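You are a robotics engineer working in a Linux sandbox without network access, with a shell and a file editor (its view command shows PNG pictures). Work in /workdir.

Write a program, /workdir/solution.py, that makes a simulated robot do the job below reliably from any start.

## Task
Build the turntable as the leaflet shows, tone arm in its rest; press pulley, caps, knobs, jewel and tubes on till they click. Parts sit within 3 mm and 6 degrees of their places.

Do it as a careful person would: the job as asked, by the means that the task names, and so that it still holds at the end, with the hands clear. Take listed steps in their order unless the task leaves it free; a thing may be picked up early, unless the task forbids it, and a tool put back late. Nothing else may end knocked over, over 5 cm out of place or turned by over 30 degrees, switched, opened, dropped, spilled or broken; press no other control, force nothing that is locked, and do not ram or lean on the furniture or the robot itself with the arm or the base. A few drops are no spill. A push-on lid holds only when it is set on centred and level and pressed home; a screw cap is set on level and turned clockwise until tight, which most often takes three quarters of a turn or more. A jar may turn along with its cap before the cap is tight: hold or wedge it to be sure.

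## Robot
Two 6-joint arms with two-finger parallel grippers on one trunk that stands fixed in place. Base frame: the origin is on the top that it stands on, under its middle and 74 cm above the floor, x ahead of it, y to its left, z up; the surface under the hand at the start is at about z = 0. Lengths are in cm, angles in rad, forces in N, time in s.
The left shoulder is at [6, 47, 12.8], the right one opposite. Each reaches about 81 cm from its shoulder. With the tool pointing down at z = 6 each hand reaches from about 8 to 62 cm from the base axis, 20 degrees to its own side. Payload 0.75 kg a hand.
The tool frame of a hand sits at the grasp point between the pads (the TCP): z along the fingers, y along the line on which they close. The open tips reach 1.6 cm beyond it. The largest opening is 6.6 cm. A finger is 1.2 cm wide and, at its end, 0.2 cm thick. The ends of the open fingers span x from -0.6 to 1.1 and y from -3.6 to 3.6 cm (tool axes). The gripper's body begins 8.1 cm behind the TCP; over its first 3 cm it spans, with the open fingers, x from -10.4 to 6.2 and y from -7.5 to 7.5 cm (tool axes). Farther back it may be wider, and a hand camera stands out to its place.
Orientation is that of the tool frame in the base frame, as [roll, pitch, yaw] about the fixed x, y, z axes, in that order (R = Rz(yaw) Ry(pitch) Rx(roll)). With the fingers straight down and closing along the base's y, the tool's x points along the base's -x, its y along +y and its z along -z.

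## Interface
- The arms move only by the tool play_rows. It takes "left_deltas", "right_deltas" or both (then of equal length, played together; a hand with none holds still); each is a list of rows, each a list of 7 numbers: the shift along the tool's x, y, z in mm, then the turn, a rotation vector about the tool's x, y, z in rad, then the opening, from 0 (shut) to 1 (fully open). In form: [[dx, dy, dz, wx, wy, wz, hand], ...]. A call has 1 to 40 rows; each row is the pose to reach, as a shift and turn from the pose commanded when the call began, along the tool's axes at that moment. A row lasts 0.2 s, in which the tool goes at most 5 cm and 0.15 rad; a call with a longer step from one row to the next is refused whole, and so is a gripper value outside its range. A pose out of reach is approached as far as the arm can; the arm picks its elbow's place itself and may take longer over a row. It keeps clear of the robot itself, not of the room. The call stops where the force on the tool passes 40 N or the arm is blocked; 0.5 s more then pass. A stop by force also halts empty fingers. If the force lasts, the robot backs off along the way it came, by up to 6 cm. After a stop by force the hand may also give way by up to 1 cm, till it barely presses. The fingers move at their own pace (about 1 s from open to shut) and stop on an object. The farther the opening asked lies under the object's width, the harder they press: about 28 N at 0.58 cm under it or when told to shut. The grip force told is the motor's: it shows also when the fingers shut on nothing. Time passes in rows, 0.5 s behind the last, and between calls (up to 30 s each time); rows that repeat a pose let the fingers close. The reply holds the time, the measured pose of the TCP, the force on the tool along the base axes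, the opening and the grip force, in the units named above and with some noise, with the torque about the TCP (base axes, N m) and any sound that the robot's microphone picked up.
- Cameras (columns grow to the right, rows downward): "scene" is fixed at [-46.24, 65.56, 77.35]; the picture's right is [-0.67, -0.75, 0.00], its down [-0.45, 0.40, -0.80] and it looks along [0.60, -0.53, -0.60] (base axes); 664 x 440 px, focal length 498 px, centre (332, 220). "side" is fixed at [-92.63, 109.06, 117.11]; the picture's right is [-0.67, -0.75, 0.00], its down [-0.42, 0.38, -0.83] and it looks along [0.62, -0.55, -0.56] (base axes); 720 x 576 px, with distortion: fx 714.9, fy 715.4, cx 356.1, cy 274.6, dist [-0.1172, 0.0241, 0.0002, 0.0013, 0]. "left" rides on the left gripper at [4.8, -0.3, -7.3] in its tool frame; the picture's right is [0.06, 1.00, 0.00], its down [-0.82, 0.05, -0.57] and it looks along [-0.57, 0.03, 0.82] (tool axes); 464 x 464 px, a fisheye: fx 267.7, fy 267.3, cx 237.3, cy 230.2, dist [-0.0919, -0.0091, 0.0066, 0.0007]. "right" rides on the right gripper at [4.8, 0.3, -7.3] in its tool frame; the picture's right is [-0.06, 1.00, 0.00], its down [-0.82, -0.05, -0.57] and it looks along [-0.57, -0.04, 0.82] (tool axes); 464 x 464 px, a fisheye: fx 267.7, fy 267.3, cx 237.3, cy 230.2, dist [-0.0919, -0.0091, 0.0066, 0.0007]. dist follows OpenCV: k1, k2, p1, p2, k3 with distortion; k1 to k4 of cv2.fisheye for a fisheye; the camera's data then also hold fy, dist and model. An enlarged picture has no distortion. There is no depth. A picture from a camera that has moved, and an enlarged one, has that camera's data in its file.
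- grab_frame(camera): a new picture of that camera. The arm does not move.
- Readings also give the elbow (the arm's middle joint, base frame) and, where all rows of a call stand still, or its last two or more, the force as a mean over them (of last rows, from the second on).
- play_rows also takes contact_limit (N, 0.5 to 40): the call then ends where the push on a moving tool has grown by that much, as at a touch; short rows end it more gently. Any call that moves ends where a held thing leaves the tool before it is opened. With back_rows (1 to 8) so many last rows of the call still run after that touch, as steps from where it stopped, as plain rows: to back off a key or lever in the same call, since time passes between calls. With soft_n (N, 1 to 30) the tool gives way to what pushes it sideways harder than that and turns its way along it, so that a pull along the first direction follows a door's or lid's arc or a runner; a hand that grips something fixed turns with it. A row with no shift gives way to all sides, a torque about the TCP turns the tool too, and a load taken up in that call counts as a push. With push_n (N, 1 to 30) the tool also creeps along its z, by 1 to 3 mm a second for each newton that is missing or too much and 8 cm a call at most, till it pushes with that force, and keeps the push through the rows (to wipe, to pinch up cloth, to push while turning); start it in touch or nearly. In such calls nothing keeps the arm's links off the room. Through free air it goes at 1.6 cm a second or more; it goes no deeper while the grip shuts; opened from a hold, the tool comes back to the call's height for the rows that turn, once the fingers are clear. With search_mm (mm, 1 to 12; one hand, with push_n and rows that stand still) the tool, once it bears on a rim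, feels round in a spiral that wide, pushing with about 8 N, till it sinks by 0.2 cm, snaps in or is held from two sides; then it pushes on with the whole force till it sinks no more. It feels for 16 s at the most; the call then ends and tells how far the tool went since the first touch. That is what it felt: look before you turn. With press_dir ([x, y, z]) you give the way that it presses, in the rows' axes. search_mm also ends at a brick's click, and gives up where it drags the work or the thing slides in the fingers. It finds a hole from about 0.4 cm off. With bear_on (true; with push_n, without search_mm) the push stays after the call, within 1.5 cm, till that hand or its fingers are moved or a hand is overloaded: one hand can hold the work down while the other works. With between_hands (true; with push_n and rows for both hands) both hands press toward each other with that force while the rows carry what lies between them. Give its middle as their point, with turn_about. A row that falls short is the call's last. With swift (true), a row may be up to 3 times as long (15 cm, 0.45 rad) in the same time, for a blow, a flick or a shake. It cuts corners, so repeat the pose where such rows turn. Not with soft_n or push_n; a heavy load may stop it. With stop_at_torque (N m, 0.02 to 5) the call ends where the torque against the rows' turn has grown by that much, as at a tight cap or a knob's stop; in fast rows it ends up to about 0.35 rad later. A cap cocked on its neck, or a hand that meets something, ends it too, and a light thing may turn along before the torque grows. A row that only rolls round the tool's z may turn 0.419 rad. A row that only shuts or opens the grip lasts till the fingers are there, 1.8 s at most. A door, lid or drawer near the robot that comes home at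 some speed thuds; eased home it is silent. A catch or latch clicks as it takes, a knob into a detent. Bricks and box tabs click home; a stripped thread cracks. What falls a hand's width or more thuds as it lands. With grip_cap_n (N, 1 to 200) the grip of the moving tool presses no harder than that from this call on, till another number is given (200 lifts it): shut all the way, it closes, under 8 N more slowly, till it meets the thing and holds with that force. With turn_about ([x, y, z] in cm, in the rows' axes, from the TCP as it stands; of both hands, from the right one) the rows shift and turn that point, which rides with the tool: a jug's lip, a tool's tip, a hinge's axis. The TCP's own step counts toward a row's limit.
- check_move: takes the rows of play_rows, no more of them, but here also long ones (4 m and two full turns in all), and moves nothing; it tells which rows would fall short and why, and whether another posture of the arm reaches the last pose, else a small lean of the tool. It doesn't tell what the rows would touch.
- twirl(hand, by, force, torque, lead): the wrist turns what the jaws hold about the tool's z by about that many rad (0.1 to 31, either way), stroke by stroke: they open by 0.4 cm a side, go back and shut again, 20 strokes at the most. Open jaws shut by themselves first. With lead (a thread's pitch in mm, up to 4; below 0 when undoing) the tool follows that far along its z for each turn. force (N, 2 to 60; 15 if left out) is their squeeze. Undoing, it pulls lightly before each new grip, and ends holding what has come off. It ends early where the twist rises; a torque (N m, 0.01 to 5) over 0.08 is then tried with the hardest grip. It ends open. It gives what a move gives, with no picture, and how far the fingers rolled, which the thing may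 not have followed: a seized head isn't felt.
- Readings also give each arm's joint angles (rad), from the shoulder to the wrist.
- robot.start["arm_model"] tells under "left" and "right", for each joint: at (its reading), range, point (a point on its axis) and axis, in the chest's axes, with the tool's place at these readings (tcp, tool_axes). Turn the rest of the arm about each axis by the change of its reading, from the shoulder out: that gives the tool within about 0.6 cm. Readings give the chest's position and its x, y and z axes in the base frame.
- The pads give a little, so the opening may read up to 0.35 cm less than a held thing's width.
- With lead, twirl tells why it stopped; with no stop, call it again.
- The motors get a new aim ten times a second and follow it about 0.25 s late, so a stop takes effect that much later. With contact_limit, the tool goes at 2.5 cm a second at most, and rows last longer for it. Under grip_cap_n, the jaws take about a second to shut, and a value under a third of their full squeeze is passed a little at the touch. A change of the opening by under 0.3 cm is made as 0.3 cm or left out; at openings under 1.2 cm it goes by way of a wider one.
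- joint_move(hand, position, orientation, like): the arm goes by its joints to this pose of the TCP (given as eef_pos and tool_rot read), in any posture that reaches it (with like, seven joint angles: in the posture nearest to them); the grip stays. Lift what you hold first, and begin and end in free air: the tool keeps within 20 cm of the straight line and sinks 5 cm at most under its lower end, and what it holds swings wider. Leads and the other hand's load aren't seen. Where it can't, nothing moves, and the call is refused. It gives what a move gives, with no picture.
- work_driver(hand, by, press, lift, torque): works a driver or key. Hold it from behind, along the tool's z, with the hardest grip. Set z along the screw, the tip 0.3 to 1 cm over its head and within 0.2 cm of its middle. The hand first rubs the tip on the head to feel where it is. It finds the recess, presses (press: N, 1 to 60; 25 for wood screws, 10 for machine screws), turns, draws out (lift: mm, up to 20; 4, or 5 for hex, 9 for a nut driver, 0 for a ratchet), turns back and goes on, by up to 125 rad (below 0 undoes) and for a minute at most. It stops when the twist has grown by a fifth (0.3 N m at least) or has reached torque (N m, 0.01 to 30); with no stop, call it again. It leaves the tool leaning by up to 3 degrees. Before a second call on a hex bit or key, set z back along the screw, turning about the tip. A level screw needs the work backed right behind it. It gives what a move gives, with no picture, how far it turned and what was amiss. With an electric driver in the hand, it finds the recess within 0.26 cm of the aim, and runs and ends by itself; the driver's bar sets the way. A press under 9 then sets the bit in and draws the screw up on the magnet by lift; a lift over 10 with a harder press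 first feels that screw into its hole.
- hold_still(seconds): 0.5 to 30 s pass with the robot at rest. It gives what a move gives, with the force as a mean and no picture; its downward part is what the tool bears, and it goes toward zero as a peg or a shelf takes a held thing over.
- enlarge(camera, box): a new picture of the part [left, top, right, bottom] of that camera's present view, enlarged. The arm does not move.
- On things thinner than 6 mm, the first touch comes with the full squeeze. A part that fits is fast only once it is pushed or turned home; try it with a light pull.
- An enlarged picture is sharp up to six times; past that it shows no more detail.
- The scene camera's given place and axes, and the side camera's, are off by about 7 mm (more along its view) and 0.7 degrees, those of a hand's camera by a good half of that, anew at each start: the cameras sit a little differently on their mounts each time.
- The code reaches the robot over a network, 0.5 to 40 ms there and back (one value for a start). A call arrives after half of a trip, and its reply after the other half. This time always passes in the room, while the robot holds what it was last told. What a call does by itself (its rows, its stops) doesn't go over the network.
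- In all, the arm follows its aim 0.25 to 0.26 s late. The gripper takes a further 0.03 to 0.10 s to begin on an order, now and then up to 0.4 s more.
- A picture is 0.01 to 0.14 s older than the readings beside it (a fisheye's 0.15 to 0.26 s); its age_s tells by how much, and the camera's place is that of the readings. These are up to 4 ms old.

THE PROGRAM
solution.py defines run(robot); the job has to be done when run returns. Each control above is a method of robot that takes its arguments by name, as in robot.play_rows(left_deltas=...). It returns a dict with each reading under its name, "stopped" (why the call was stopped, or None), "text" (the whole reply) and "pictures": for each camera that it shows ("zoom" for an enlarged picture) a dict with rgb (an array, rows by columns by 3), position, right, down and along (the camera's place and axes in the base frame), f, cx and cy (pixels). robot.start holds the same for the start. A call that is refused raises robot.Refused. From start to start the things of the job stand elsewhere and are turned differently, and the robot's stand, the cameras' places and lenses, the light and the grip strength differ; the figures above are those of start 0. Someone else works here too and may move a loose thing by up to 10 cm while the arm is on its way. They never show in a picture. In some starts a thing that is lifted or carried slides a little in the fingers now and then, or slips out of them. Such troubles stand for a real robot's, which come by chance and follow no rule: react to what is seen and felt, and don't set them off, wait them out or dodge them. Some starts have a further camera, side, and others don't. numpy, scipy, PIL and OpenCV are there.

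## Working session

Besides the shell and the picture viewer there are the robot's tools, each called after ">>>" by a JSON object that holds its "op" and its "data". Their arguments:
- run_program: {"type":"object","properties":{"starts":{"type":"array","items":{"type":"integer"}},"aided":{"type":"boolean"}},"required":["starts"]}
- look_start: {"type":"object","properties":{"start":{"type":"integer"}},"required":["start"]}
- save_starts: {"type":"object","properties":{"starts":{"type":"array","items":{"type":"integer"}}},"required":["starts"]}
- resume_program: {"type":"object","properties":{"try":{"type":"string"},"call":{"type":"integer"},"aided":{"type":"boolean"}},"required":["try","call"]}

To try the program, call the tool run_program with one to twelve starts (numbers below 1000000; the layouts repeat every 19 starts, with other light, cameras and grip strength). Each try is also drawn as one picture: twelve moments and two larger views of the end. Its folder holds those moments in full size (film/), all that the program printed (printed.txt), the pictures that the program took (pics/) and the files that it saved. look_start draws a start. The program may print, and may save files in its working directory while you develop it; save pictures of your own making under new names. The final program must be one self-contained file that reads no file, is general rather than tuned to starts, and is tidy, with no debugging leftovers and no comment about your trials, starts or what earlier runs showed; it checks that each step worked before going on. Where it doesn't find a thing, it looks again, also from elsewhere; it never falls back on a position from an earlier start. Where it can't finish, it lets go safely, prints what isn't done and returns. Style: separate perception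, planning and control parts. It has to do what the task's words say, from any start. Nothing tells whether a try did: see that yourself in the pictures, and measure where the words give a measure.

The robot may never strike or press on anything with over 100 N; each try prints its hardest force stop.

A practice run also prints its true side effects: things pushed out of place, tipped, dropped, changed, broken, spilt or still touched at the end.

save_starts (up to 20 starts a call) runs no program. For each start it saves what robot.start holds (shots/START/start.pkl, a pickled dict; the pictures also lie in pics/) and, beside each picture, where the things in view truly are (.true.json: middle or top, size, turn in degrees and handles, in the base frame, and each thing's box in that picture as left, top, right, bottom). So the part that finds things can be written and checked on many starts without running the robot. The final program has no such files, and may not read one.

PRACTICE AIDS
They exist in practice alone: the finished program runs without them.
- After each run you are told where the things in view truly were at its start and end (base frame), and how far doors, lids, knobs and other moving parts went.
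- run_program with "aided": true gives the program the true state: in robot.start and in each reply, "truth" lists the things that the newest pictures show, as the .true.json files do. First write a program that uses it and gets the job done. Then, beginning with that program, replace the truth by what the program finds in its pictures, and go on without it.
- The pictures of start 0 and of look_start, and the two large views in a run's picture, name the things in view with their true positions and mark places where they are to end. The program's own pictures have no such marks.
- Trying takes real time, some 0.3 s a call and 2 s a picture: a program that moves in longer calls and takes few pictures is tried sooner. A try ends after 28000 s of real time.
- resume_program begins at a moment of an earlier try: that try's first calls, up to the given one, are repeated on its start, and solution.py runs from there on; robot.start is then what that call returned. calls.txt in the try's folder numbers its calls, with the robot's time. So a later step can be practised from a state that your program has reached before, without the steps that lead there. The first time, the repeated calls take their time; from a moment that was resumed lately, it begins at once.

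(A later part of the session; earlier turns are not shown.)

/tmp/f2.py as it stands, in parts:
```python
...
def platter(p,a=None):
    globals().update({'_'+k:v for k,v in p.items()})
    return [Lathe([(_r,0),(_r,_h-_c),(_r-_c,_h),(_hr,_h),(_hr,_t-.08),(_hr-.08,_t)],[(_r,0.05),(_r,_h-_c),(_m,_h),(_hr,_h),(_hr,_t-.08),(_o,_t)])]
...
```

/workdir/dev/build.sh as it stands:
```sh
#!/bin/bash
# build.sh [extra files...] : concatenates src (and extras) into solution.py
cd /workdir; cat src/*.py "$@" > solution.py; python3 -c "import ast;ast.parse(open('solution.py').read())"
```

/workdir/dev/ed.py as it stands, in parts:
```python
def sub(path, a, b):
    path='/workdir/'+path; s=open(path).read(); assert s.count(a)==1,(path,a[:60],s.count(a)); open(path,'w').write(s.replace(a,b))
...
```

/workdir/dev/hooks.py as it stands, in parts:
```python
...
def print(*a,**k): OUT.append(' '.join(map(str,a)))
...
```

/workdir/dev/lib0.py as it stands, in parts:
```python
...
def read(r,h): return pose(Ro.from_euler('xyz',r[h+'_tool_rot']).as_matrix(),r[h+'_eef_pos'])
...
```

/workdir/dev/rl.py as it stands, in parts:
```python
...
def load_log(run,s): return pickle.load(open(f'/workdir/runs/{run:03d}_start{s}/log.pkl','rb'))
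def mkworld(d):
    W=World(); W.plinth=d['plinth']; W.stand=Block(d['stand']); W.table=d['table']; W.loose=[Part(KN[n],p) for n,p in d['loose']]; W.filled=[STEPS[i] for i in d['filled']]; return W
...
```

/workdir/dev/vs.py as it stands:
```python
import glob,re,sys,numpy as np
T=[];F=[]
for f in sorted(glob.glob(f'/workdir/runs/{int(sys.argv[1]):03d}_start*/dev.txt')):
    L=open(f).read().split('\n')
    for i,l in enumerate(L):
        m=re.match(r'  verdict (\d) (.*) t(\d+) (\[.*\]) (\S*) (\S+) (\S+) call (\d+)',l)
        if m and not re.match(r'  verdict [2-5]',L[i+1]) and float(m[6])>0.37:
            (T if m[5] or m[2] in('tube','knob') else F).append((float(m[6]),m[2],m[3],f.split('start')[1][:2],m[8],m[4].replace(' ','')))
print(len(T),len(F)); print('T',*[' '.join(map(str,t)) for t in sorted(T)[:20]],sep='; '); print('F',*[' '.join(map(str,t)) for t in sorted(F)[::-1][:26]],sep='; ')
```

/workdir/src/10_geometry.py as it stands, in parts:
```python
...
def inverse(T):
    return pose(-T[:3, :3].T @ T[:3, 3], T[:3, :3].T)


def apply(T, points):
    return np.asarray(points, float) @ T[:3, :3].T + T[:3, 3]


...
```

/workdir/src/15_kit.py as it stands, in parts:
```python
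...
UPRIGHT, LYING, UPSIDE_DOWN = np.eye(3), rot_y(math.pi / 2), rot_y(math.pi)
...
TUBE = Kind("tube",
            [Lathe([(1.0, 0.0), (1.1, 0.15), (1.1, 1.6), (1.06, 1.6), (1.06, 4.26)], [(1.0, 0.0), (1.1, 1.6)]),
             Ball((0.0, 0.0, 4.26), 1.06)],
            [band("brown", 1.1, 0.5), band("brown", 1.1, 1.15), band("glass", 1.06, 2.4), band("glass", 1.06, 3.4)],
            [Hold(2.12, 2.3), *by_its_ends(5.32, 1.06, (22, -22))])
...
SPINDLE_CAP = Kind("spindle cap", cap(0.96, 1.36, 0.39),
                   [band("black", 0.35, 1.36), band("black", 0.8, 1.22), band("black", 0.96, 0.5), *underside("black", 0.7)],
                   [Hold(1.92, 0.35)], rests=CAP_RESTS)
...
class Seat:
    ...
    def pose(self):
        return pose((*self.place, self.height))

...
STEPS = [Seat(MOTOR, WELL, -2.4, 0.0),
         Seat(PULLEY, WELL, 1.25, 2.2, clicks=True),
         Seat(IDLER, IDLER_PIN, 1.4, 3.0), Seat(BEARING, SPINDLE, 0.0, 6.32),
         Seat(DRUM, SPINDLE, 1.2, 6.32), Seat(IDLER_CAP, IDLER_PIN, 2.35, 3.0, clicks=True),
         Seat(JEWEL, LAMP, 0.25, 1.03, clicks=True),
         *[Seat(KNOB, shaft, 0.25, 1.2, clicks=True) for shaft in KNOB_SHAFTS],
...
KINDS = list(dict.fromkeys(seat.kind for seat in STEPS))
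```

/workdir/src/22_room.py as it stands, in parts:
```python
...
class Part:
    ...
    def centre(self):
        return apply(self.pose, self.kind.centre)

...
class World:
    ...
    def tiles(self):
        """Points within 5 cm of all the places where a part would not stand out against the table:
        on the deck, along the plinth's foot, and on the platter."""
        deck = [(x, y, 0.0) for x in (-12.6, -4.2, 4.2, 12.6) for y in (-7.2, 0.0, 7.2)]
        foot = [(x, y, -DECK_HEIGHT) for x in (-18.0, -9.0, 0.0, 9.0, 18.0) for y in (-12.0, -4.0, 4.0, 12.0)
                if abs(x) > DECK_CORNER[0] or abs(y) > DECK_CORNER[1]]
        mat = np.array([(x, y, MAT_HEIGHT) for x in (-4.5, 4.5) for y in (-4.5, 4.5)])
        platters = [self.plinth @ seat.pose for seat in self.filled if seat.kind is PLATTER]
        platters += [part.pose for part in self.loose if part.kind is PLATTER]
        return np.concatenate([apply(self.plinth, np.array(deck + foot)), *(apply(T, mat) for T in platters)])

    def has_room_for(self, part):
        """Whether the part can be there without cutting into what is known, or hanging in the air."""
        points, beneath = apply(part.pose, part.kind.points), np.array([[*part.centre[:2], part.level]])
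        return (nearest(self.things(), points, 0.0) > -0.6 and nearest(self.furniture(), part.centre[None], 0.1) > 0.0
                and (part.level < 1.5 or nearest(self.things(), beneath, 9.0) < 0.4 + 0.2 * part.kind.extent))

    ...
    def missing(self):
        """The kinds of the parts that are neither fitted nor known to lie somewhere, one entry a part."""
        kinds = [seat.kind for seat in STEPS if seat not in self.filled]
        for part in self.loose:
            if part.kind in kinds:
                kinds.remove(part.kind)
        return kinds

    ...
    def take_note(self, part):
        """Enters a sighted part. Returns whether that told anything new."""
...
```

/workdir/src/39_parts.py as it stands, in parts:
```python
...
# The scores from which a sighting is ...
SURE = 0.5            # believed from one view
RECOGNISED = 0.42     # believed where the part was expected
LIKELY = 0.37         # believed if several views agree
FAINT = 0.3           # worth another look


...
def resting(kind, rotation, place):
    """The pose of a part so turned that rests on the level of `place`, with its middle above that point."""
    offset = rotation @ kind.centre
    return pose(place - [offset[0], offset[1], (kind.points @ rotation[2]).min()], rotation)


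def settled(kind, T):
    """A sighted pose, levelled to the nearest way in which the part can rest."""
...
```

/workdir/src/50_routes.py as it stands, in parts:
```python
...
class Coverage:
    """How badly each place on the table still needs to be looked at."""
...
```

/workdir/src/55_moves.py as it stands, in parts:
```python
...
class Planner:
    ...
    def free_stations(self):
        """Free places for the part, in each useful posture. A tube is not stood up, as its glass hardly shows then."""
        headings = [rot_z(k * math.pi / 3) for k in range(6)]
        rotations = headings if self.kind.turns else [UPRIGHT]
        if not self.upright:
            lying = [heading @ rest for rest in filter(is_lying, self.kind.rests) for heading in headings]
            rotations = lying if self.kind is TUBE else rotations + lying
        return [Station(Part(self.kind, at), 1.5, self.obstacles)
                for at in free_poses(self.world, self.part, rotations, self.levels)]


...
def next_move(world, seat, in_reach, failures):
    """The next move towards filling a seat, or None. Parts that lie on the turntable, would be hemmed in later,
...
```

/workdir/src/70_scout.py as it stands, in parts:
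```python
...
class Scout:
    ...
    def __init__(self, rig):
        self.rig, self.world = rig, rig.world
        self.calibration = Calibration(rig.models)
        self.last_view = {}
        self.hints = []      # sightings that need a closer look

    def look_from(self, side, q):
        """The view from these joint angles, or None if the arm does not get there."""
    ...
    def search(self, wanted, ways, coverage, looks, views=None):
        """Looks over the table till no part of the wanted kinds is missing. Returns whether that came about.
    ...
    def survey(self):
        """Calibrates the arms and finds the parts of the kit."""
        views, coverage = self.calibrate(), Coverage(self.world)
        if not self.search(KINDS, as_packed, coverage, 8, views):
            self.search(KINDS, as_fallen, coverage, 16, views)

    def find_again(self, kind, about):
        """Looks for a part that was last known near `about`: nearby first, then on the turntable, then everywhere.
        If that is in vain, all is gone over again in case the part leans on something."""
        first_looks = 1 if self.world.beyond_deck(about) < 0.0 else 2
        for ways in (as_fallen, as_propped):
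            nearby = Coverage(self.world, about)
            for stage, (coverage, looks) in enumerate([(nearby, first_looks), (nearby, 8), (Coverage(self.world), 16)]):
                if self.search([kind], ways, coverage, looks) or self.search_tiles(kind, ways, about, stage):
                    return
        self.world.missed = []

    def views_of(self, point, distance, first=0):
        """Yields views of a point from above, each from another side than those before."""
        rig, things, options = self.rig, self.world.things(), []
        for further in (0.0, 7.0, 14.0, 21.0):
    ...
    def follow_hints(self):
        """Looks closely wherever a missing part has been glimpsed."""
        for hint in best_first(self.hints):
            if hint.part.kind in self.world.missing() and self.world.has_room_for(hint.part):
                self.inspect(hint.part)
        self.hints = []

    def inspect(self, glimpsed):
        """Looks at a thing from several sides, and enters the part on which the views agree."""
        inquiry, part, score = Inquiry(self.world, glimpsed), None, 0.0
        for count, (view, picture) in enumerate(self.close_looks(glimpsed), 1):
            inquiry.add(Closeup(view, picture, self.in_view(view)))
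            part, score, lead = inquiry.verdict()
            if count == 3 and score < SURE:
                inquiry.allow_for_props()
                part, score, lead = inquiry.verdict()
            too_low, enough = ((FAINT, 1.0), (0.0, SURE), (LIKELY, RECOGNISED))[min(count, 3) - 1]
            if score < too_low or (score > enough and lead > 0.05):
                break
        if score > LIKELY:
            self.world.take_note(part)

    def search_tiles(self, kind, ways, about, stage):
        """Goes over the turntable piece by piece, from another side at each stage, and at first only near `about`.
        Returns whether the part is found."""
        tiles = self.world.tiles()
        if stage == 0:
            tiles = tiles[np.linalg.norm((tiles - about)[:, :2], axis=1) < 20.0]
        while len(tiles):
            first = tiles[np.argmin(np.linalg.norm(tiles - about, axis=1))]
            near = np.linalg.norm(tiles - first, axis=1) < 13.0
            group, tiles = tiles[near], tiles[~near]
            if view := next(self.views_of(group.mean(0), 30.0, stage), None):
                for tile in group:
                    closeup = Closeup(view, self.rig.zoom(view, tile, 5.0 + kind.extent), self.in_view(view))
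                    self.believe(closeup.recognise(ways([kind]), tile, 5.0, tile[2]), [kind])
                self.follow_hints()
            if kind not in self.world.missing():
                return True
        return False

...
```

```bash
cd /workdir && grep -n "UPSIDE_DOWN\|UPRIGHT\|def is_lying\|rests" src/15_kit.py src/10_geometry.py | head -40; cat /tmp/t8.py; cat dev/hooks.py | head -150
```

```text
src/15_kit.py:86:UPRIGHT, LYING, UPSIDE_DOWN = np.eye(3), rot_y(math.pi / 2), rot_y(math.pi)
src/15_kit.py:87:CAP_RESTS = (UPRIGHT, LYING, rot_y(0.75 * math.pi), UPSIDE_DOWN)
src/15_kit.py:123:    rests: tuple = (UPRIGHT, LYING)     # the ways up in which it can rest, but for those that look the same
src/15_kit.py:142:                    for rest in self.rests for axis in np.eye(3)[:2] for sign in (1, -1) for slant in slants]
src/15_kit.py:160:              [Hold(1.5, 0.35)], rests=CAP_RESTS, lying_paint=[*gleam("brass", 0.74, 0.06, 1.05), band("hole", 0.12, -0.01)])
src/15_kit.py:172:                 [Hold(1.4, 0.22)], rests=CAP_RESTS)
src/15_kit.py:175:             [Hold(1.6, 0.35)], rests=CAP_RESTS)
src/15_kit.py:178:            [Hold(2.3, 0.5)], rests=CAP_RESTS)
src/15_kit.py:183:                 [Hold(2.0, 2.0)], rests=(UPRIGHT, LYING, UPSIDE_DOWN),
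src/15_kit.py:195:               [Hold(3.8, 2.8)], rests=(UPRIGHT,))
src/15_kit.py:198:                   [Hold(1.92, 0.35)], rests=CAP_RESTS)
src/15_kit.py:207:            [Hold(1.12, 3.0), Hold(1.6, 3.0, 90)], turns=2, rests=(UPRIGHT, LYING, LYING @ rot_z(math.pi / 2)))
src/15_kit.py:223:                rests=(*[rot_y(math.radians(roll)) for roll in (0, 90, -90, 133, -133)], rot([0.077, 0, 0]) @ UPSIDE_DOWN),
exec(open('/workdir/dev/planall.py').read())
L=load_log(43,49)
for l in L:
    if l['what']=='step' and l['step'] in(0,7,8,9): print(l['step'],[p[:3,3].round(1).tolist() for n,p in l['world']['loose'] if n=='knob'])
L=load_log(43,58); l=[l for l in L if l['n']<=761][-1]; W=mkworld(l['world']); p=Part(SPINDLE_CAP,resting(SPINDLE_CAP,UPSIDE_DOWN,np.array([49.2,-12.3,0])),True); W.loose.append(p)
print(W.stand.corners[[0,4]])
for pose_ in(p.pose,resting(SPINDLE_CAP,UPRIGHT,np.array([49.2,-12.3,0]))):
  p.pose=pose_; P=Planner(W,p,approx_reach,collections.Counter())
  for g in P.grips:
    if S:=P.start.stances(g): print(g.side[0],g.tilt,len(S),round(max(P.start.clearance(g,s.tool) for s in S),2),end=' | ')
  print()


# ---- development hooks (never in the final program)
import pickle, time, traceback, base64, zlib
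LOG=[]; CALLS=[]; DEV={}; RESUME=None
OUT=[]
import faulthandler; FAULT=open('fault.txt','w'); faulthandler.enable(FAULT)
def print(*a,**k): OUT.append(' '.join(map(str,a)))
def say(*a): print(*[np.round(x,2).tolist() if isinstance(x,(np.ndarray,float,np.floating)) else x for x in a])
def pack(c):
    c=dict(c); c['png']=cv2.imencode('.png',np.asarray(c.pop('rgb'))[...,::-1])[1]; return c
def hook(owner,name):
    def deco(f):
        old=owner[name] if isinstance(owner,dict) else getattr(owner,name)
        new=lambda *a,**k: f(old,*a,**k)
        owner.__setitem__(name,new) if isinstance(owner,dict) else setattr(owner,name,new)
    return deco
@hook(Picture,'__init__')
def _(old,self,data): old(self,data); self.data=data
def vdump(view):
    if not hasattr(view,'dump'): view.dump=dict(h=view.side,q=view.read,op=view.opening,c=pack(view.picture.data),nominal=view.model.nominal_camera)
    return dict(view=view.dump,errors=view.model.errors.copy())
def wdump(w): return dict(plinth=w.plinth,stand=w.stand.corners,table=w.table,loose=[(p.kind.name,p.pose.copy()) for p in w.loose],filled=[STEPS.index(s) for s in w.filled])
def log(what,view=None,**k): LOG.append(dict(what=what,n=len(CALLS),step=DEV.get('step'),world=wdump(DEV['rig'].world),**(vdump(view) if view else {}),**k))
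class Counting:
    def __init__(self,robot): self._r=robot
    def __getattr__(self,name):
        f=getattr(self._r,name)
        if name in('start','Refused') or not callable(f): return f
        def g(**k):
            c=dict(name=name,step=DEV.get('step'),phase=DEV.get('phase')); CALLS.append(c); r=f(**k)
            if name in('play_rows','joint_move'):
                c.update({x:r.get(x) for x in('time_s','stopped','heard')})
                if r['stopped'] or r.get('heard') not in(None,'snap'): say('   !',len(CALLS),c['phase'],(r['stopped'] or '')[:90],r.get('heard'))
                if 'short' in r['text']: say('   ! short',len(CALLS),c['phase'],r['text'][max(0,r['text'].index('short')-80):][:200].replace('\n',' | '))
            if name=='check_move': c['text']=r['text']
            if r.get('truth'): c['truth']=r['truth']
            faulthandler.dump_traceback_later(900,file=FAULT)
            return r
        return g
@hook(Arm,'jump')
def _(old,self,q):
    if self.aim is not None: say('   jump',self.side,len(CALLS),np.degrees(self.aim-self.read))
    old(self,q)
@hook(Rig,'__init__')
def _(old,self,robot,world): DEV['rig']=self; old(self,robot,world)
@hook(Arm,'note')
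def _(old,self,r):
    old(self,r); s=self.side
    if CALLS: CALLS[-1].update(side=s,aim=None if self.aim is None else self.aim.copy(),read=self.read,op=self.opening,F=r[s+'_contact_force'],T=r[s+'_wrist_torque'],grip=r[s+'_grip_force'])
@hook(Rig,'look')
def _(old,self,side):
    v=old(self,side); a=self.arms[side]; log('look',v,phase=DEV.get('phase'),load=a.load and (a.load.kind.name,a.load.pose.copy())); return v
@hook(Rig,'zoom')
def _(old,self,view,point,radius):
    p=old(self,view,point,radius); log('zoom',view,zoom=pack(p.data),point=point,radius=radius); return p
def phased(cls,name):
    @hook(cls,name)
    def _(old,*a,**k):
        was=DEV.get('phase'); DEV['phase']=name
        try: return old(*a,**k)
        finally: DEV['phase']=was
for n in('pick','put_down','insert','poke','slide_down','press_home','check_fitted','empty_hand','let_go'): phased(Fitter,n)
for n in('search','calibrate','search_tiles'): phased(Scout,n)
def snapshot(f):
    r=f.rig; return dict(world=wdump(r.world),working=r.working,arms={s:dict(nominal=a.model.nominal_camera,errors=a.model.errors.copy(),aim=a.aim.copy(),jaws=a.jaws,trim=a.trim.copy(),known=a.aim_known) for s,a in r.arms.items()})
@hook(Fitter,'fit')
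def _(old,self,seat):
    i=DEV['step']=STEPS.index(seat)
    if self.world.is_done(seat) or i<DEV.get('from',0): return
    if i>=DEV.get('until',99): raise Defeat('dev stop')
    log('step',state=snapshot(self)); say(i,seat.kind.name,'call',len(CALLS)); return old(self,seat)
@hook(Fitter,'choose')
def _(old,self,*a):
    t=time.process_time(); m=old(self,*a); say(' move',m.part.kind.name if m.part.kind is not STEPS[DEV['step']].kind else '',m.grip.side,m.grip.hold.spin,m.grip.tilt,'up' if m.part.pose[2,2]>.7 else 'DOWN' if m.part.pose[2,2]<-.7 else 'ly','seat' if m.seat else 'relay',m.part.centre,'cost',m.cost,'cpu',round(time.process_time()-t)); log('move',kind=m.part.kind.name,pose=m.part.pose.copy(),pick=m.pick,place=m.place); return m
@hook(Closeup,'refine')
def _(old,self,part):
    s=old(self,part)
    if DEV.get('phase')=='pick': say(' hover',s.score,s.part.centre)
    return s
@hook(globals(),'sight_held')
def _(old,view,load):
    g,f=old(view,load); d=difference(g,load.pose); say(' held',f.support,d[:3],np.degrees(d[3:]).round(0)); return g,f
@hook(globals(),'fit_edges')
def _(old,*a,**k): f=old(*a,**k); DEV.setdefault('fits',[]).append(f.support); del DEV['fits'][:-9]; return f
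@hook(globals(),'showing_through')
def _(old,*a): DEV['thru']=r=old(*a); return r
@hook(globals(),'sight_fitted')
def _(old,view,pic,world,seat):
    d=old(view,pic,world,seat); n=len(np.arange(0.0, seat.mouth - seat.height + 0.4, 0.8)); say(' after',max(DEV['fits'][-n:]),DEV['thru'],*(('NONE',) if d is None else (d[:3],np.degrees(d[3:]).round(0)))); return d
@hook(Fitter,'slide_down')
def _(old,self,arm,way,*a):
    k=len(CALLS); off=lambda q: way.foot(tool_pose(arm.side,arm.model.true_joints(q)))-way.home[:3,3]
    try: return old(self,arm,way,*a)
    finally: say(' down',off(CALLS[k-1]['read']),[round(float(off(c['read'])[2]),2) for c in CALLS[k:] if 'read' in c],off(arm.read)[:2]); DEV['way']=way
@hook(Fitter,'press_home')
def _(old,self,arm,tool,point,pushes):
    k=len(CALLS); off=lambda q: apply(tool_pose(arm.side,arm.model.true_joints(q)),point)-apply(tool,point)
    try: return old(self,arm,tool,point,pushes)
    finally: say(' press',*[' '.join([','.join(str(int(x)) for x in c['F']),'('+','.join(str(int(round(100*x))) for x in off(c['read']))+')',c['heard'] or '']) for c in CALLS[k-1:] if 'read' in c],'CLICK' if self.rig.clicked else '')
@hook(Planner,'best_poke')
def _(old,self):
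    r=old(self); say(' poke',r and r[0]); return r
for nm in('survey','find_again','search_tiles'):
  @hook(Scout,nm)
  def _(old,self,*a,nm=nm,**k):
    n=len(CALLS); m=[x.name for x in self.world.missing()]; r=old(self,*a,**k); say(' search',nm,m if len(m)<5 else len(m),'->',[x.name for x in self.world.missing()],'calls',len(CALLS)-n); return r
def truly(p):
    T=[t for c in CALLS[-14:] for t in c.get('truth',[]) if p.kind.name in t['name'] and math.dist(t['centre'],p.centre)<1.5]
    return f"TRUE{T[-1]['tilt']}" if T else ''
def told(p): return f'{p.kind.name} t{np.degrees(np.arccos(p.pose[2,2].clip(-1,1))):.0f} {p.centre.round(1).tolist()} {truly(p)}'
@hook(Scout,'believe')
def _(old,self,S,fallen):
    n=len(self.hints); r=old(self,S,fallen)
    if len(self.hints)>n: s=self.hints[-1]; say('  hint',told(s.part),f'e{s.edges:.2f} c{s.colours:.2f} g{s.ground:.2f}={s.score:.2f}','call',len(CALLS))
    return r
@hook(Inquiry,'verdict')
def _(old,self):
    r=old(self); say('  verdict',len(self.closeups),r[0] and told(r[0]),r[1],r[2],'call',len(CALLS)); return r
@hook(Arm,'play')
def _(old,self,aims):
    try: old(self,aims)
    finally: CALLS[-1]['aim2']=self.aim.copy()
@hook(globals(),'run')
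def _(old,robot):
    try:
        if RESUME:
            S=pickle.loads(zlib.decompress(base64.b64decode(RESUME))); KN={k.name:k for k in KINDS}; CALLS.extend(dict(name='old',step=None) for _ in range(S['n']))
            def begin(rig):
                W,d=rig.world,S['world']; W.plinth=d['plinth']; W.stand=Block(d['stand']); W.table=d['table']; W.loose=[Part(KN[n],p) for n,p in d['loose']]; W.filled=[STEPS[i] for i in d['filled']]; W.clicked=[s for s in W.filled if STEPS.index(s) not in S.get('unclicked',())]; rig.working=S['working']
                for s,a in rig.arms.items():
                    d=S['arms'][s]; a.model.nominal_camera=d['nominal']; a.model.set(d['errors']); a.aim,a.jaws,a.trim,a.aim_known=d['aim'],d['jaws'],d['trim'],d['known']
            robot.start.setdefault('pictures',{})
            for s in SIDES: robot.start['pictures'].setdefault(s,dict(position=[0,0,0],right=[1,0,0],down=[0,1,0],along=[0,0,1]))
            Rig.begin=begin; Scout.survey=lambda self: self.last_view.update({s:self.rig.look(s) for s in SIDES})
        old(Counting(robot))
    except Exception: print(traceback.format_exc()[-900:])
    log('end'); pickle.dump(LOG,open('log.pkl','wb')); pickle.dump(CALLS,open('calls.pkl','wb'))
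    open('dev.txt','w').write('\n'.join(OUT)+'\n'); import sys; sys.stdout.write(OUT[-1][:150])
```

```bash
cd /workdir && cat > /tmp/e1.py <<'EOF'
exec(open('/workdir/dev/ed.py').read())
sub('src/39_parts.py','''SURE = 0.5            # believed from one view
RECOGNISED = 0.42     # believed where the part was expected
LIKELY = 0.37         # believed if several views agree
''','''SURE = 0.5            # believed from one view
CONVINCING = 0.46     # believed if several views agree
RECOGNISED = 0.42     # believed where the part was expected
LIKELY = 0.37         # believed if the part shows nowhere else
''')
sub('src/70_scout.py','''        self.hints = []      # sightings that need a closer look
''','''        self.hints = []      # sightings that need a closer look
        self.hunches = {}    # parts that a closer look has left in doubt, with their scores
''')
sub('src/70_scout.py','''            self.search(KINDS, as_fallen, coverage, 16, views)
''','''            self.search(KINDS, as_fallen, coverage, 16, views)
        self.act_on_hunches()
''')
sub('src/70_scout.py','''            for stage, (coverage, looks) in enumerate([(nearby, first_looks), (nearby, 8), (Coverage(self.world), 16)]):
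                if self.search([kind], ways, coverage, looks) or self.search_tiles(kind, ways, about, stage):
                    return
        self.world.missed = []
''','''            for stage, (coverage, looks) in enumerate([(nearby, first_looks), (nearby, 8), (Coverage(self.world), 16)]):
                if self.search([kind], ways, coverage, looks) or self.search_tiles(kind, ways, about, stage):
                    break
            self.act_on_hunches()
            if kind not in self.world.missing():
                return
        self.world.missed = []
''')
sub('src/70_scout.py','''            if hint.part.kind in self.world.missing() and self.world.has_room_for(hint.part):
                self.inspect(hint.part)
        self.hints = []
''','''            part = hint.part
            if part.kind in self.world.missing() and self.world.has_room_for(part) and not any(map(part.matches, self.hunches)):
                self.inspect(part)
        self.hints = []

    def act_on_hunches(self):
        """Takes the parts that are still missing to be where they most likely showed."""
        for part in sorted(self.hunches, key=self.hunches.get, reverse=True):
            if part.kind in self.world.missing() and self.world.has_room_for(part):
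                self.world.take_note(part)
        self.hunches = {}
''')
sub('src/70_scout.py','''(LIKELY, RECOGNISED))[min(count, 3) - 1]''','''(LIKELY, CONVINCING))[min(count, 3) - 1]''')
sub('src/70_scout.py','''        if score > LIKELY:
            self.world.take_note(part)

    def search_tiles''','''        if score > CONVINCING:
            self.world.take_note(part)
        elif score > LIKELY:
            self.hunches[part] = score

    def search_tiles''')
sub('src/70_scout.py','''"""Goes over the turntable piece by piece, from another''','''"""Goes over the world's tiles, from another''')
sub('src/22_room.py','''        on the deck, along the plinth's foot, and on the platter."""''','''        on the deck, along the feet of the plinth and the leaflet's stand, and on the platter."""''')
sub('src/22_room.py','''        return np.concatenate([apply(self.plinth, np.array(deck + foot)), *(apply(T, mat) for T in platters)])''','''        by_stand = np.linspace(*self.stand.corners[[0, 4]], 6) - [2.0, 0.0, 0.0]
        return np.concatenate([apply(self.plinth, np.array(deck + foot)), by_stand, *(apply(T, mat) for T in platters)])''')
sub('src/55_moves.py','''            rotations = lying if self.kind is TUBE else rotations + lying
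''','''            rotations = lying if self.kind is TUBE else [*rotations, *lying, settled(self.kind, self.part.pose)[:3, :3]]
''')
EOF
python3 /tmp/e1.py && python3 dev/vs.py 43 | tail -30; python3 dev/vs.py 41 | tail; grep -h verdict runs/041_*/dev.txt runs/037_*/dev.txt | head -60; cat dev/planall.py | head -40
```

```text
151 20
T; 0.38 knob 135 49 734 [30.3,40.4,3.7]; 0.38 knob 135 49 780 [47.3,42.2,3.8]; 0.39 arm rest 91 54 968 [36.8,-20.1,2.5]; 0.39 knob 135 49 850 [30.6,41.6,3.7]; 0.39 knob 135 49 908 [31.1,40.9,3.6]; 0.44 spindle cap 0 58 903 [49.6,-12.0,0.7]; 0.46 motor pulley 90 48 141 [27.4,-10.7,1.1]; 0.46 platter 0 48 1103 [39.5,37.7,1.8]; 0.47 arm rest 101 51 805 [36.4,-25.7,0.9]; 0.52 tone arm 90 50 1252 [25.7,2.3,5.6]; 0.53 platter 0 48 1074 [39.5,37.7,1.8]; 0.54 counterweight 0 51 920 [39.6,-2.0,0.8]; 0.55 idler cap 90 55 352 [24.5,-4.0,5.3]; 0.56 knob 0 58 1144 [27.1,-15.8,5.6]; 0.56 lamp jewel 90 54 461 [19.7,-29.0,0.8]; 0.56 lamp jewel 90 55 393 [46.0,-31.1,0.8]; 0.57 arm pillar 90 55 929 [19.8,-36.8,1.3]; 0.57 arm rest 0 48 59 [19.7,3.8,2.9]; 0.57 tone arm 0 49 86 [33.1,-11.8,1.5]; 0.57 tube 90 48 794 [55.7,-30.3,1.0]
F; 0.76 thrust bearing 0 55 254 [27.7,56.5,0.7]; 0.68 tone arm 0 58 1084 [30.7,-27.6,1.5]; 0.61 counterweight 0 58 1173 [5.2,-7.4,0.7]; 0.61 arm pillar 90 58 1049 [43.7,-33.4,1.3]; 0.55 spindle cap 180 58 761 [49.2,-12.3,0.8]; 0.55 arm rest 0 58 1010 [55.2,-29.7,2.9]; 0.51 spindle cap 180 58 771 [48.9,-12.3,0.7]; 0.51 counterweight 0 58 1252 [40.1,-9.0,5.3]; 0.47 spindle cap 180 58 792 [48.9,-12.3,0.7]; 0.45 spindle cap 0 58 812 [49.0,-12.5,0.7]; 0.45 motor pulley 90 50 289 [22.3,8.9,5.3]; 0.44 spindle cap 0 58 1004 [49.5,-11.8,0.7]; 0.44 motor pulley 90 50 385 [21.9,8.4,5.5]; 0.44 motor pulley 90 50 248 [22.3,8.8,5.4]; 0.43 motor pulley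 90 50 327 [22.0,8.5,5.5]; 0.42 motor pulley 90 50 354 [22.2,7.8,5.4]; 0.4 idler wheel 90 48 299 [32.8,45.2,4.1]; 0.39 motor pulley 90 50 537 [21.9,7.7,5.4]; 0.38 motor pulley 90 50 572 [22.5,9.1,5.3]; 0.38 motor pulley 90 50 196 [22.7,25.1,5.3]
3 7
T; 0.63 tube 90 48 54 [26.7,-12.3,1.1]; 0.66 tube 90 59 339 [55.4,-46.9,1.1]; 0.68 tube 90 52 395 [18.5,-44.2,1.1]
F; 0.85 platter 0 53 441 [13.1,19.3,2.0]; 0.77 arm pillar 0 53 507 [33.1,-56.7,2.9]; 0.71 arm pillar 0 52 501 [47.7,-13.6,2.9]; 0.68 motor 0 48 94 [6.3,18.6,2.4]; 0.68 lamp jewel 0 51 189 [22.5,-50.2,0.7]; 0.6 arm rest 0 48 61 [19.6,3.6,2.9]; 0.58 arm rest 0 49 53 [14.0,-15.2,2.9]
  verdict 1 tube t90 [26.7, -12.3, 1.1]  0.64 0.22 call 50
  verdict 2 tube t90 [26.7, -12.3, 1.1]  0.63 0.23 call 54
  verdict 1 arm rest t0 [19.6, 3.6, 2.9]  0.5 0.18 call 57
  verdict 2 arm rest t0 [19.6, 3.6, 2.9]  0.6 0.19 call 61
  verdict 1 motor t0 [6.4, 18.8, 2.4]  0.62 0.21 call 90
  verdict 2 motor t0 [6.3, 18.6, 2.4]  0.68 0.26 call 94
  verdict 1 arm rest t0 [14.0, -15.2, 2.9]  0.55 0.19 call 49
  verdict 2 arm rest t0 [14.0, -15.2, 2.9]  0.58 0.22 call 53
  verdict 1 lamp jewel t0 [22.4, -50.2, 0.7]  0.68 0.2 call 186
  verdict 2 lamp jewel t0 [22.5, -50.2, 0.7]  0.68 0.21 call 189
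  verdict 1 tube t90 [18.5, -44.2, 1.0]  0.69 0.26 call 392
  verdict 2 tube t90 [18.5, -44.2, 1.1]  0.68 0.27 call 395
  verdict 1 arm pillar t0 [47.7, -13.6, 2.9]  0.75 0.44 call 497
  verdict 2 arm pillar t0 [47.7, -13.6, 2.9]  0.71 0.39 call 501
  verdict 1 platter t0 [13.1, 19.3, 2.0]  0.85 0.85 call 437
  verdict 2 platter t0 [13.1, 19.3, 2.0]  0.85 0.85 call 441
  verdict 1 arm pillar t0 [33.1, -56.7, 2.9]  0.78 0.49 call 504
  verdict 2 arm pillar t0 [33.1, -56.7, 2.9]  0.77 0.5 call 507
  verdict 1 tube t90 [55.1, -46.9, 1.1]  0.61 0.27 call 336
  verdict 2 tube t90 [55.4, -46.9, 1.1]  0.66 0.29 call 339
  verdict 1 motor pulley t0 [32.3, -34.6, 0.8]  0.73 0.1 call 101
  verdict 2 motor pulley t0 [32.3, -34.7, 0.8]  0.7 0.12 call 104
  verdict 1 tube t90 [29.2, -24.5, 1.1]  0.6 0.28 call 57
  verdict 2 tube t90 [29.1, -24.6, 1.1]  0.64 0.31 call 61
  verdict 1 arm rest t0 [34.2, -53.0, 2.9]  0.54 0.16 call 61
  verdict 2 arm rest t0 [34.2, -53.1, 2.8]  0.59 0.2 call 64
  verdict 1 drive drum t0 [30.2, 50.1, 1.3]  0.73 0.43 call 174
  verdict 2 drive drum t0 [30.2, 50.1, 1.3]  0.73 0.44 call 177
  verdict 1 platter t0 [54.1, 29.1, 2.0]  0.79 0.79 call 450
  verdict 2 platter t0 [54.1, 29.1, 2.0]  0.8 0.8 call 453
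  verdict 1 knob t0 [5.7, -27.0, 1.1]  0.84 0.15 call 324
  verdict 2 knob t0 [5.8, -27.0, 1.0]  0.83 0.15 call 327
  verdict 1 arm pillar t90 [45.3, 15.5, 6.0]  0.42 0.01 call 558
  verdict 2 arm pillar t90 [45.3, 15.5, 6.0]  0.36 0.0 call 562
  verdict 3 arm pillar t90 [46.1, 14.4, 5.9]  0.31 0.01 call 565
  verdict 1 tube t90 [45.8, 13.8, 5.8]  0.37 0.08 call 629
  verdict 2 tube t90 [45.4, 12.8, 5.7]  0.29 0.02 call 633
  verdict 1 arm rest t0 [37.8, 22.1, 11.6]  0.33 0.02 call 649
  verdict 2 arm pillar t90 [38.5, 23.0, 10.1]  0.27 0.01 call 652
  verdict 1 tube t90 [43.1, 16.2, 9.9]  0.2 0.08 call 655
  verdict 1 arm pillar t90 [47.3, -4.5, 1.3]  0.43 0.08 call 672
  verdict 2 arm pillar t90 [47.3, -4.5, 1.3]  0.41 0.08 call 676
  verdict 3 arm pillar t90 [49.1, -5.5, 1.3]  0.47 0.06 call 679
  verdict 1 motor pulley t0 [40.0, -39.4, 0.9]  0.69 0.08 call 90
  verdict 2 motor pulley t0 [40.0, -39.4, 0.9]  0.69 0.07 call 93
  verdict 1 idler cap t0 [21.0, -55.0, 0.6]  0.77 0.14 call 240
  verdict 2 idler cap t0 [21.0, -55.0, 0.6]  0.75 0.14 call 243
  verdict 1 motor t90 [40.1, 6.2, 6.2]  0.45 0.04 call 88
  verdict 2 motor t90 [40.0, 4.5, 6.2]  0.37 0.04 call 92
  verdict 3 motor t90 [40.0, 4.5, 6.2]  0.36 0.03 call 96
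  verdict 1 motor t90 [42.5, 6.0, 1.6]  0.52 0.14 call 118
  verdict 2 motor t90 [42.5, 6.0, 1.6]  0.34 0.01 call 122
  verdict 3 motor t90 [41.6, 5.3, 1.6]  0.35 0.02 call 125
  verdict 1 motor t90 [41.7, 4.1, 1.6]  0.46 0.03 call 131
  verdict 2 motor t90 [42.6, 5.9, 1.6]  0.38 0.03 call 135
  verdict 3 motor t90 [42.6, 5.9, 1.6]  0.35 0.03 call 139
  verdict 1 motor t90 [41.7, 4.0, 1.6]  0.45 0.09 call 154
  verdict 2 motor t90 [42.6, 6.0, 1.6]  0.36 0.03 call 158
  verdict 3 motor t90 [41.1, 5.4, 1.6]  0.39 0.04 call 161
  verdict 1 motor t90 [42.6, 5.0, 1.7]  0.56 0.17 call 176
import sys; A=sys.argv[1:]; sys.argv=sys.argv[:1]
exec(open('/workdir/dev/plantest.py').read())
WS=pickle.load(open('/workdir/data/worlds.pkl','rb'))
def approx_reach(side,tool,opening): return joints_for(side,tool)[2]<2.85 and base_margin(side,apply(tool,bare_hull(opening).guarded))>0.0
def plan_short(W):
    out=[];t=time.time(); n=0
    for seat in STEPS:
        for _ in range(8):
            m=next_move(W,seat,approx_reach,collections.Counter()); n+=1
            if not m: out.append('NONE '+seat.kind.name); [W.loose.remove(p) for p in [p for p in W.loose if p.kind is seat.kind][:1]]; break
            if m.part.kind is not seat.kind: out.append(f'aside:{m.part.kind.name}@{STEPS.index(seat)}')
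            elif m.cost>(5.5 if seat.kind is TUBE else 3.2): out.append(f'{m.part.kind.name} {m.grip.tilt} {m.cost:.1f}')
            W.loose.remove(m.part)
            if m.seat: break
            W.loose.append(Part(m.part.kind,m.place@inverse(m.pick)@m.part.pose))
        W.filled.append(seat)
    return n,round(time.time()-t),out
if __name__=='__main__' and A and A[0].isdigit():
    for s in map(int,A): print(s,*plan_short(mkworld(WS[s])),flush=True)
```

```bash
cd /workdir && cat > /tmp/t9.py <<'EOF'
exec(open('/workdir/dev/planall.py').read())
L=load_log(43,58); l=[l for l in L if l['n']<=761][-1]; W=mkworld(l['world'])
W.loose=[p for p in W.loose if p.kind is not SPINDLE_CAP]
p=Part(SPINDLE_CAP,resting(SPINDLE_CAP,UPSIDE_DOWN,np.array([49.2,-12.3,0])),True); W.loose.append(p)
print(W.tiles().round(1)[-12:])
seat=STEPS[15]
for _ in range(8):
    t=time.time(); m=next_move(W,seat,approx_reach,collections.Counter())
    if not m: print('NONE'); break
    new=Part(m.part.kind,m.place@inverse(m.pick)@m.part.pose)
    print(m.part.kind.name,m.grip.side,m.grip.tilt,round(m.cost,1),new.centre.round(1),new.pose[2,2].round(2),round(time.time()-t))
    W.loose.remove(m.part)
    if m.seat: break
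    W.loose.append(new)
EOF
dev/build.sh dev/hooks.py; python3 /tmp/t9.py
```

```text
[[ 34.7 -20.3  -0. ]
 [ 42.7 -20.7  -0. ]
 [ 51.6 -22.7   0. ]
 [ 51.8 -14.2   0. ]
 [ 51.9  -5.7   0. ]
 [ 52.1   2.7   0. ]
 [ 52.2  11.2   0. ]
 [ 52.4  19.7   0. ]
 [ 28.    9.5   8.8]
 [ 37.    9.1   8.8]
 [ 27.6   0.5   8.8]
 [ 36.6   0.1   8.8]]
spindle cap right -180 8.9 [ 35.  -55.    0.7] -1.0 5
spindle cap right -125 7.8 [ 36. -48.   1.] 0.0 4
spindle cap right 50 3.8 [32.3  4.8 10.7] 1.0 0
```

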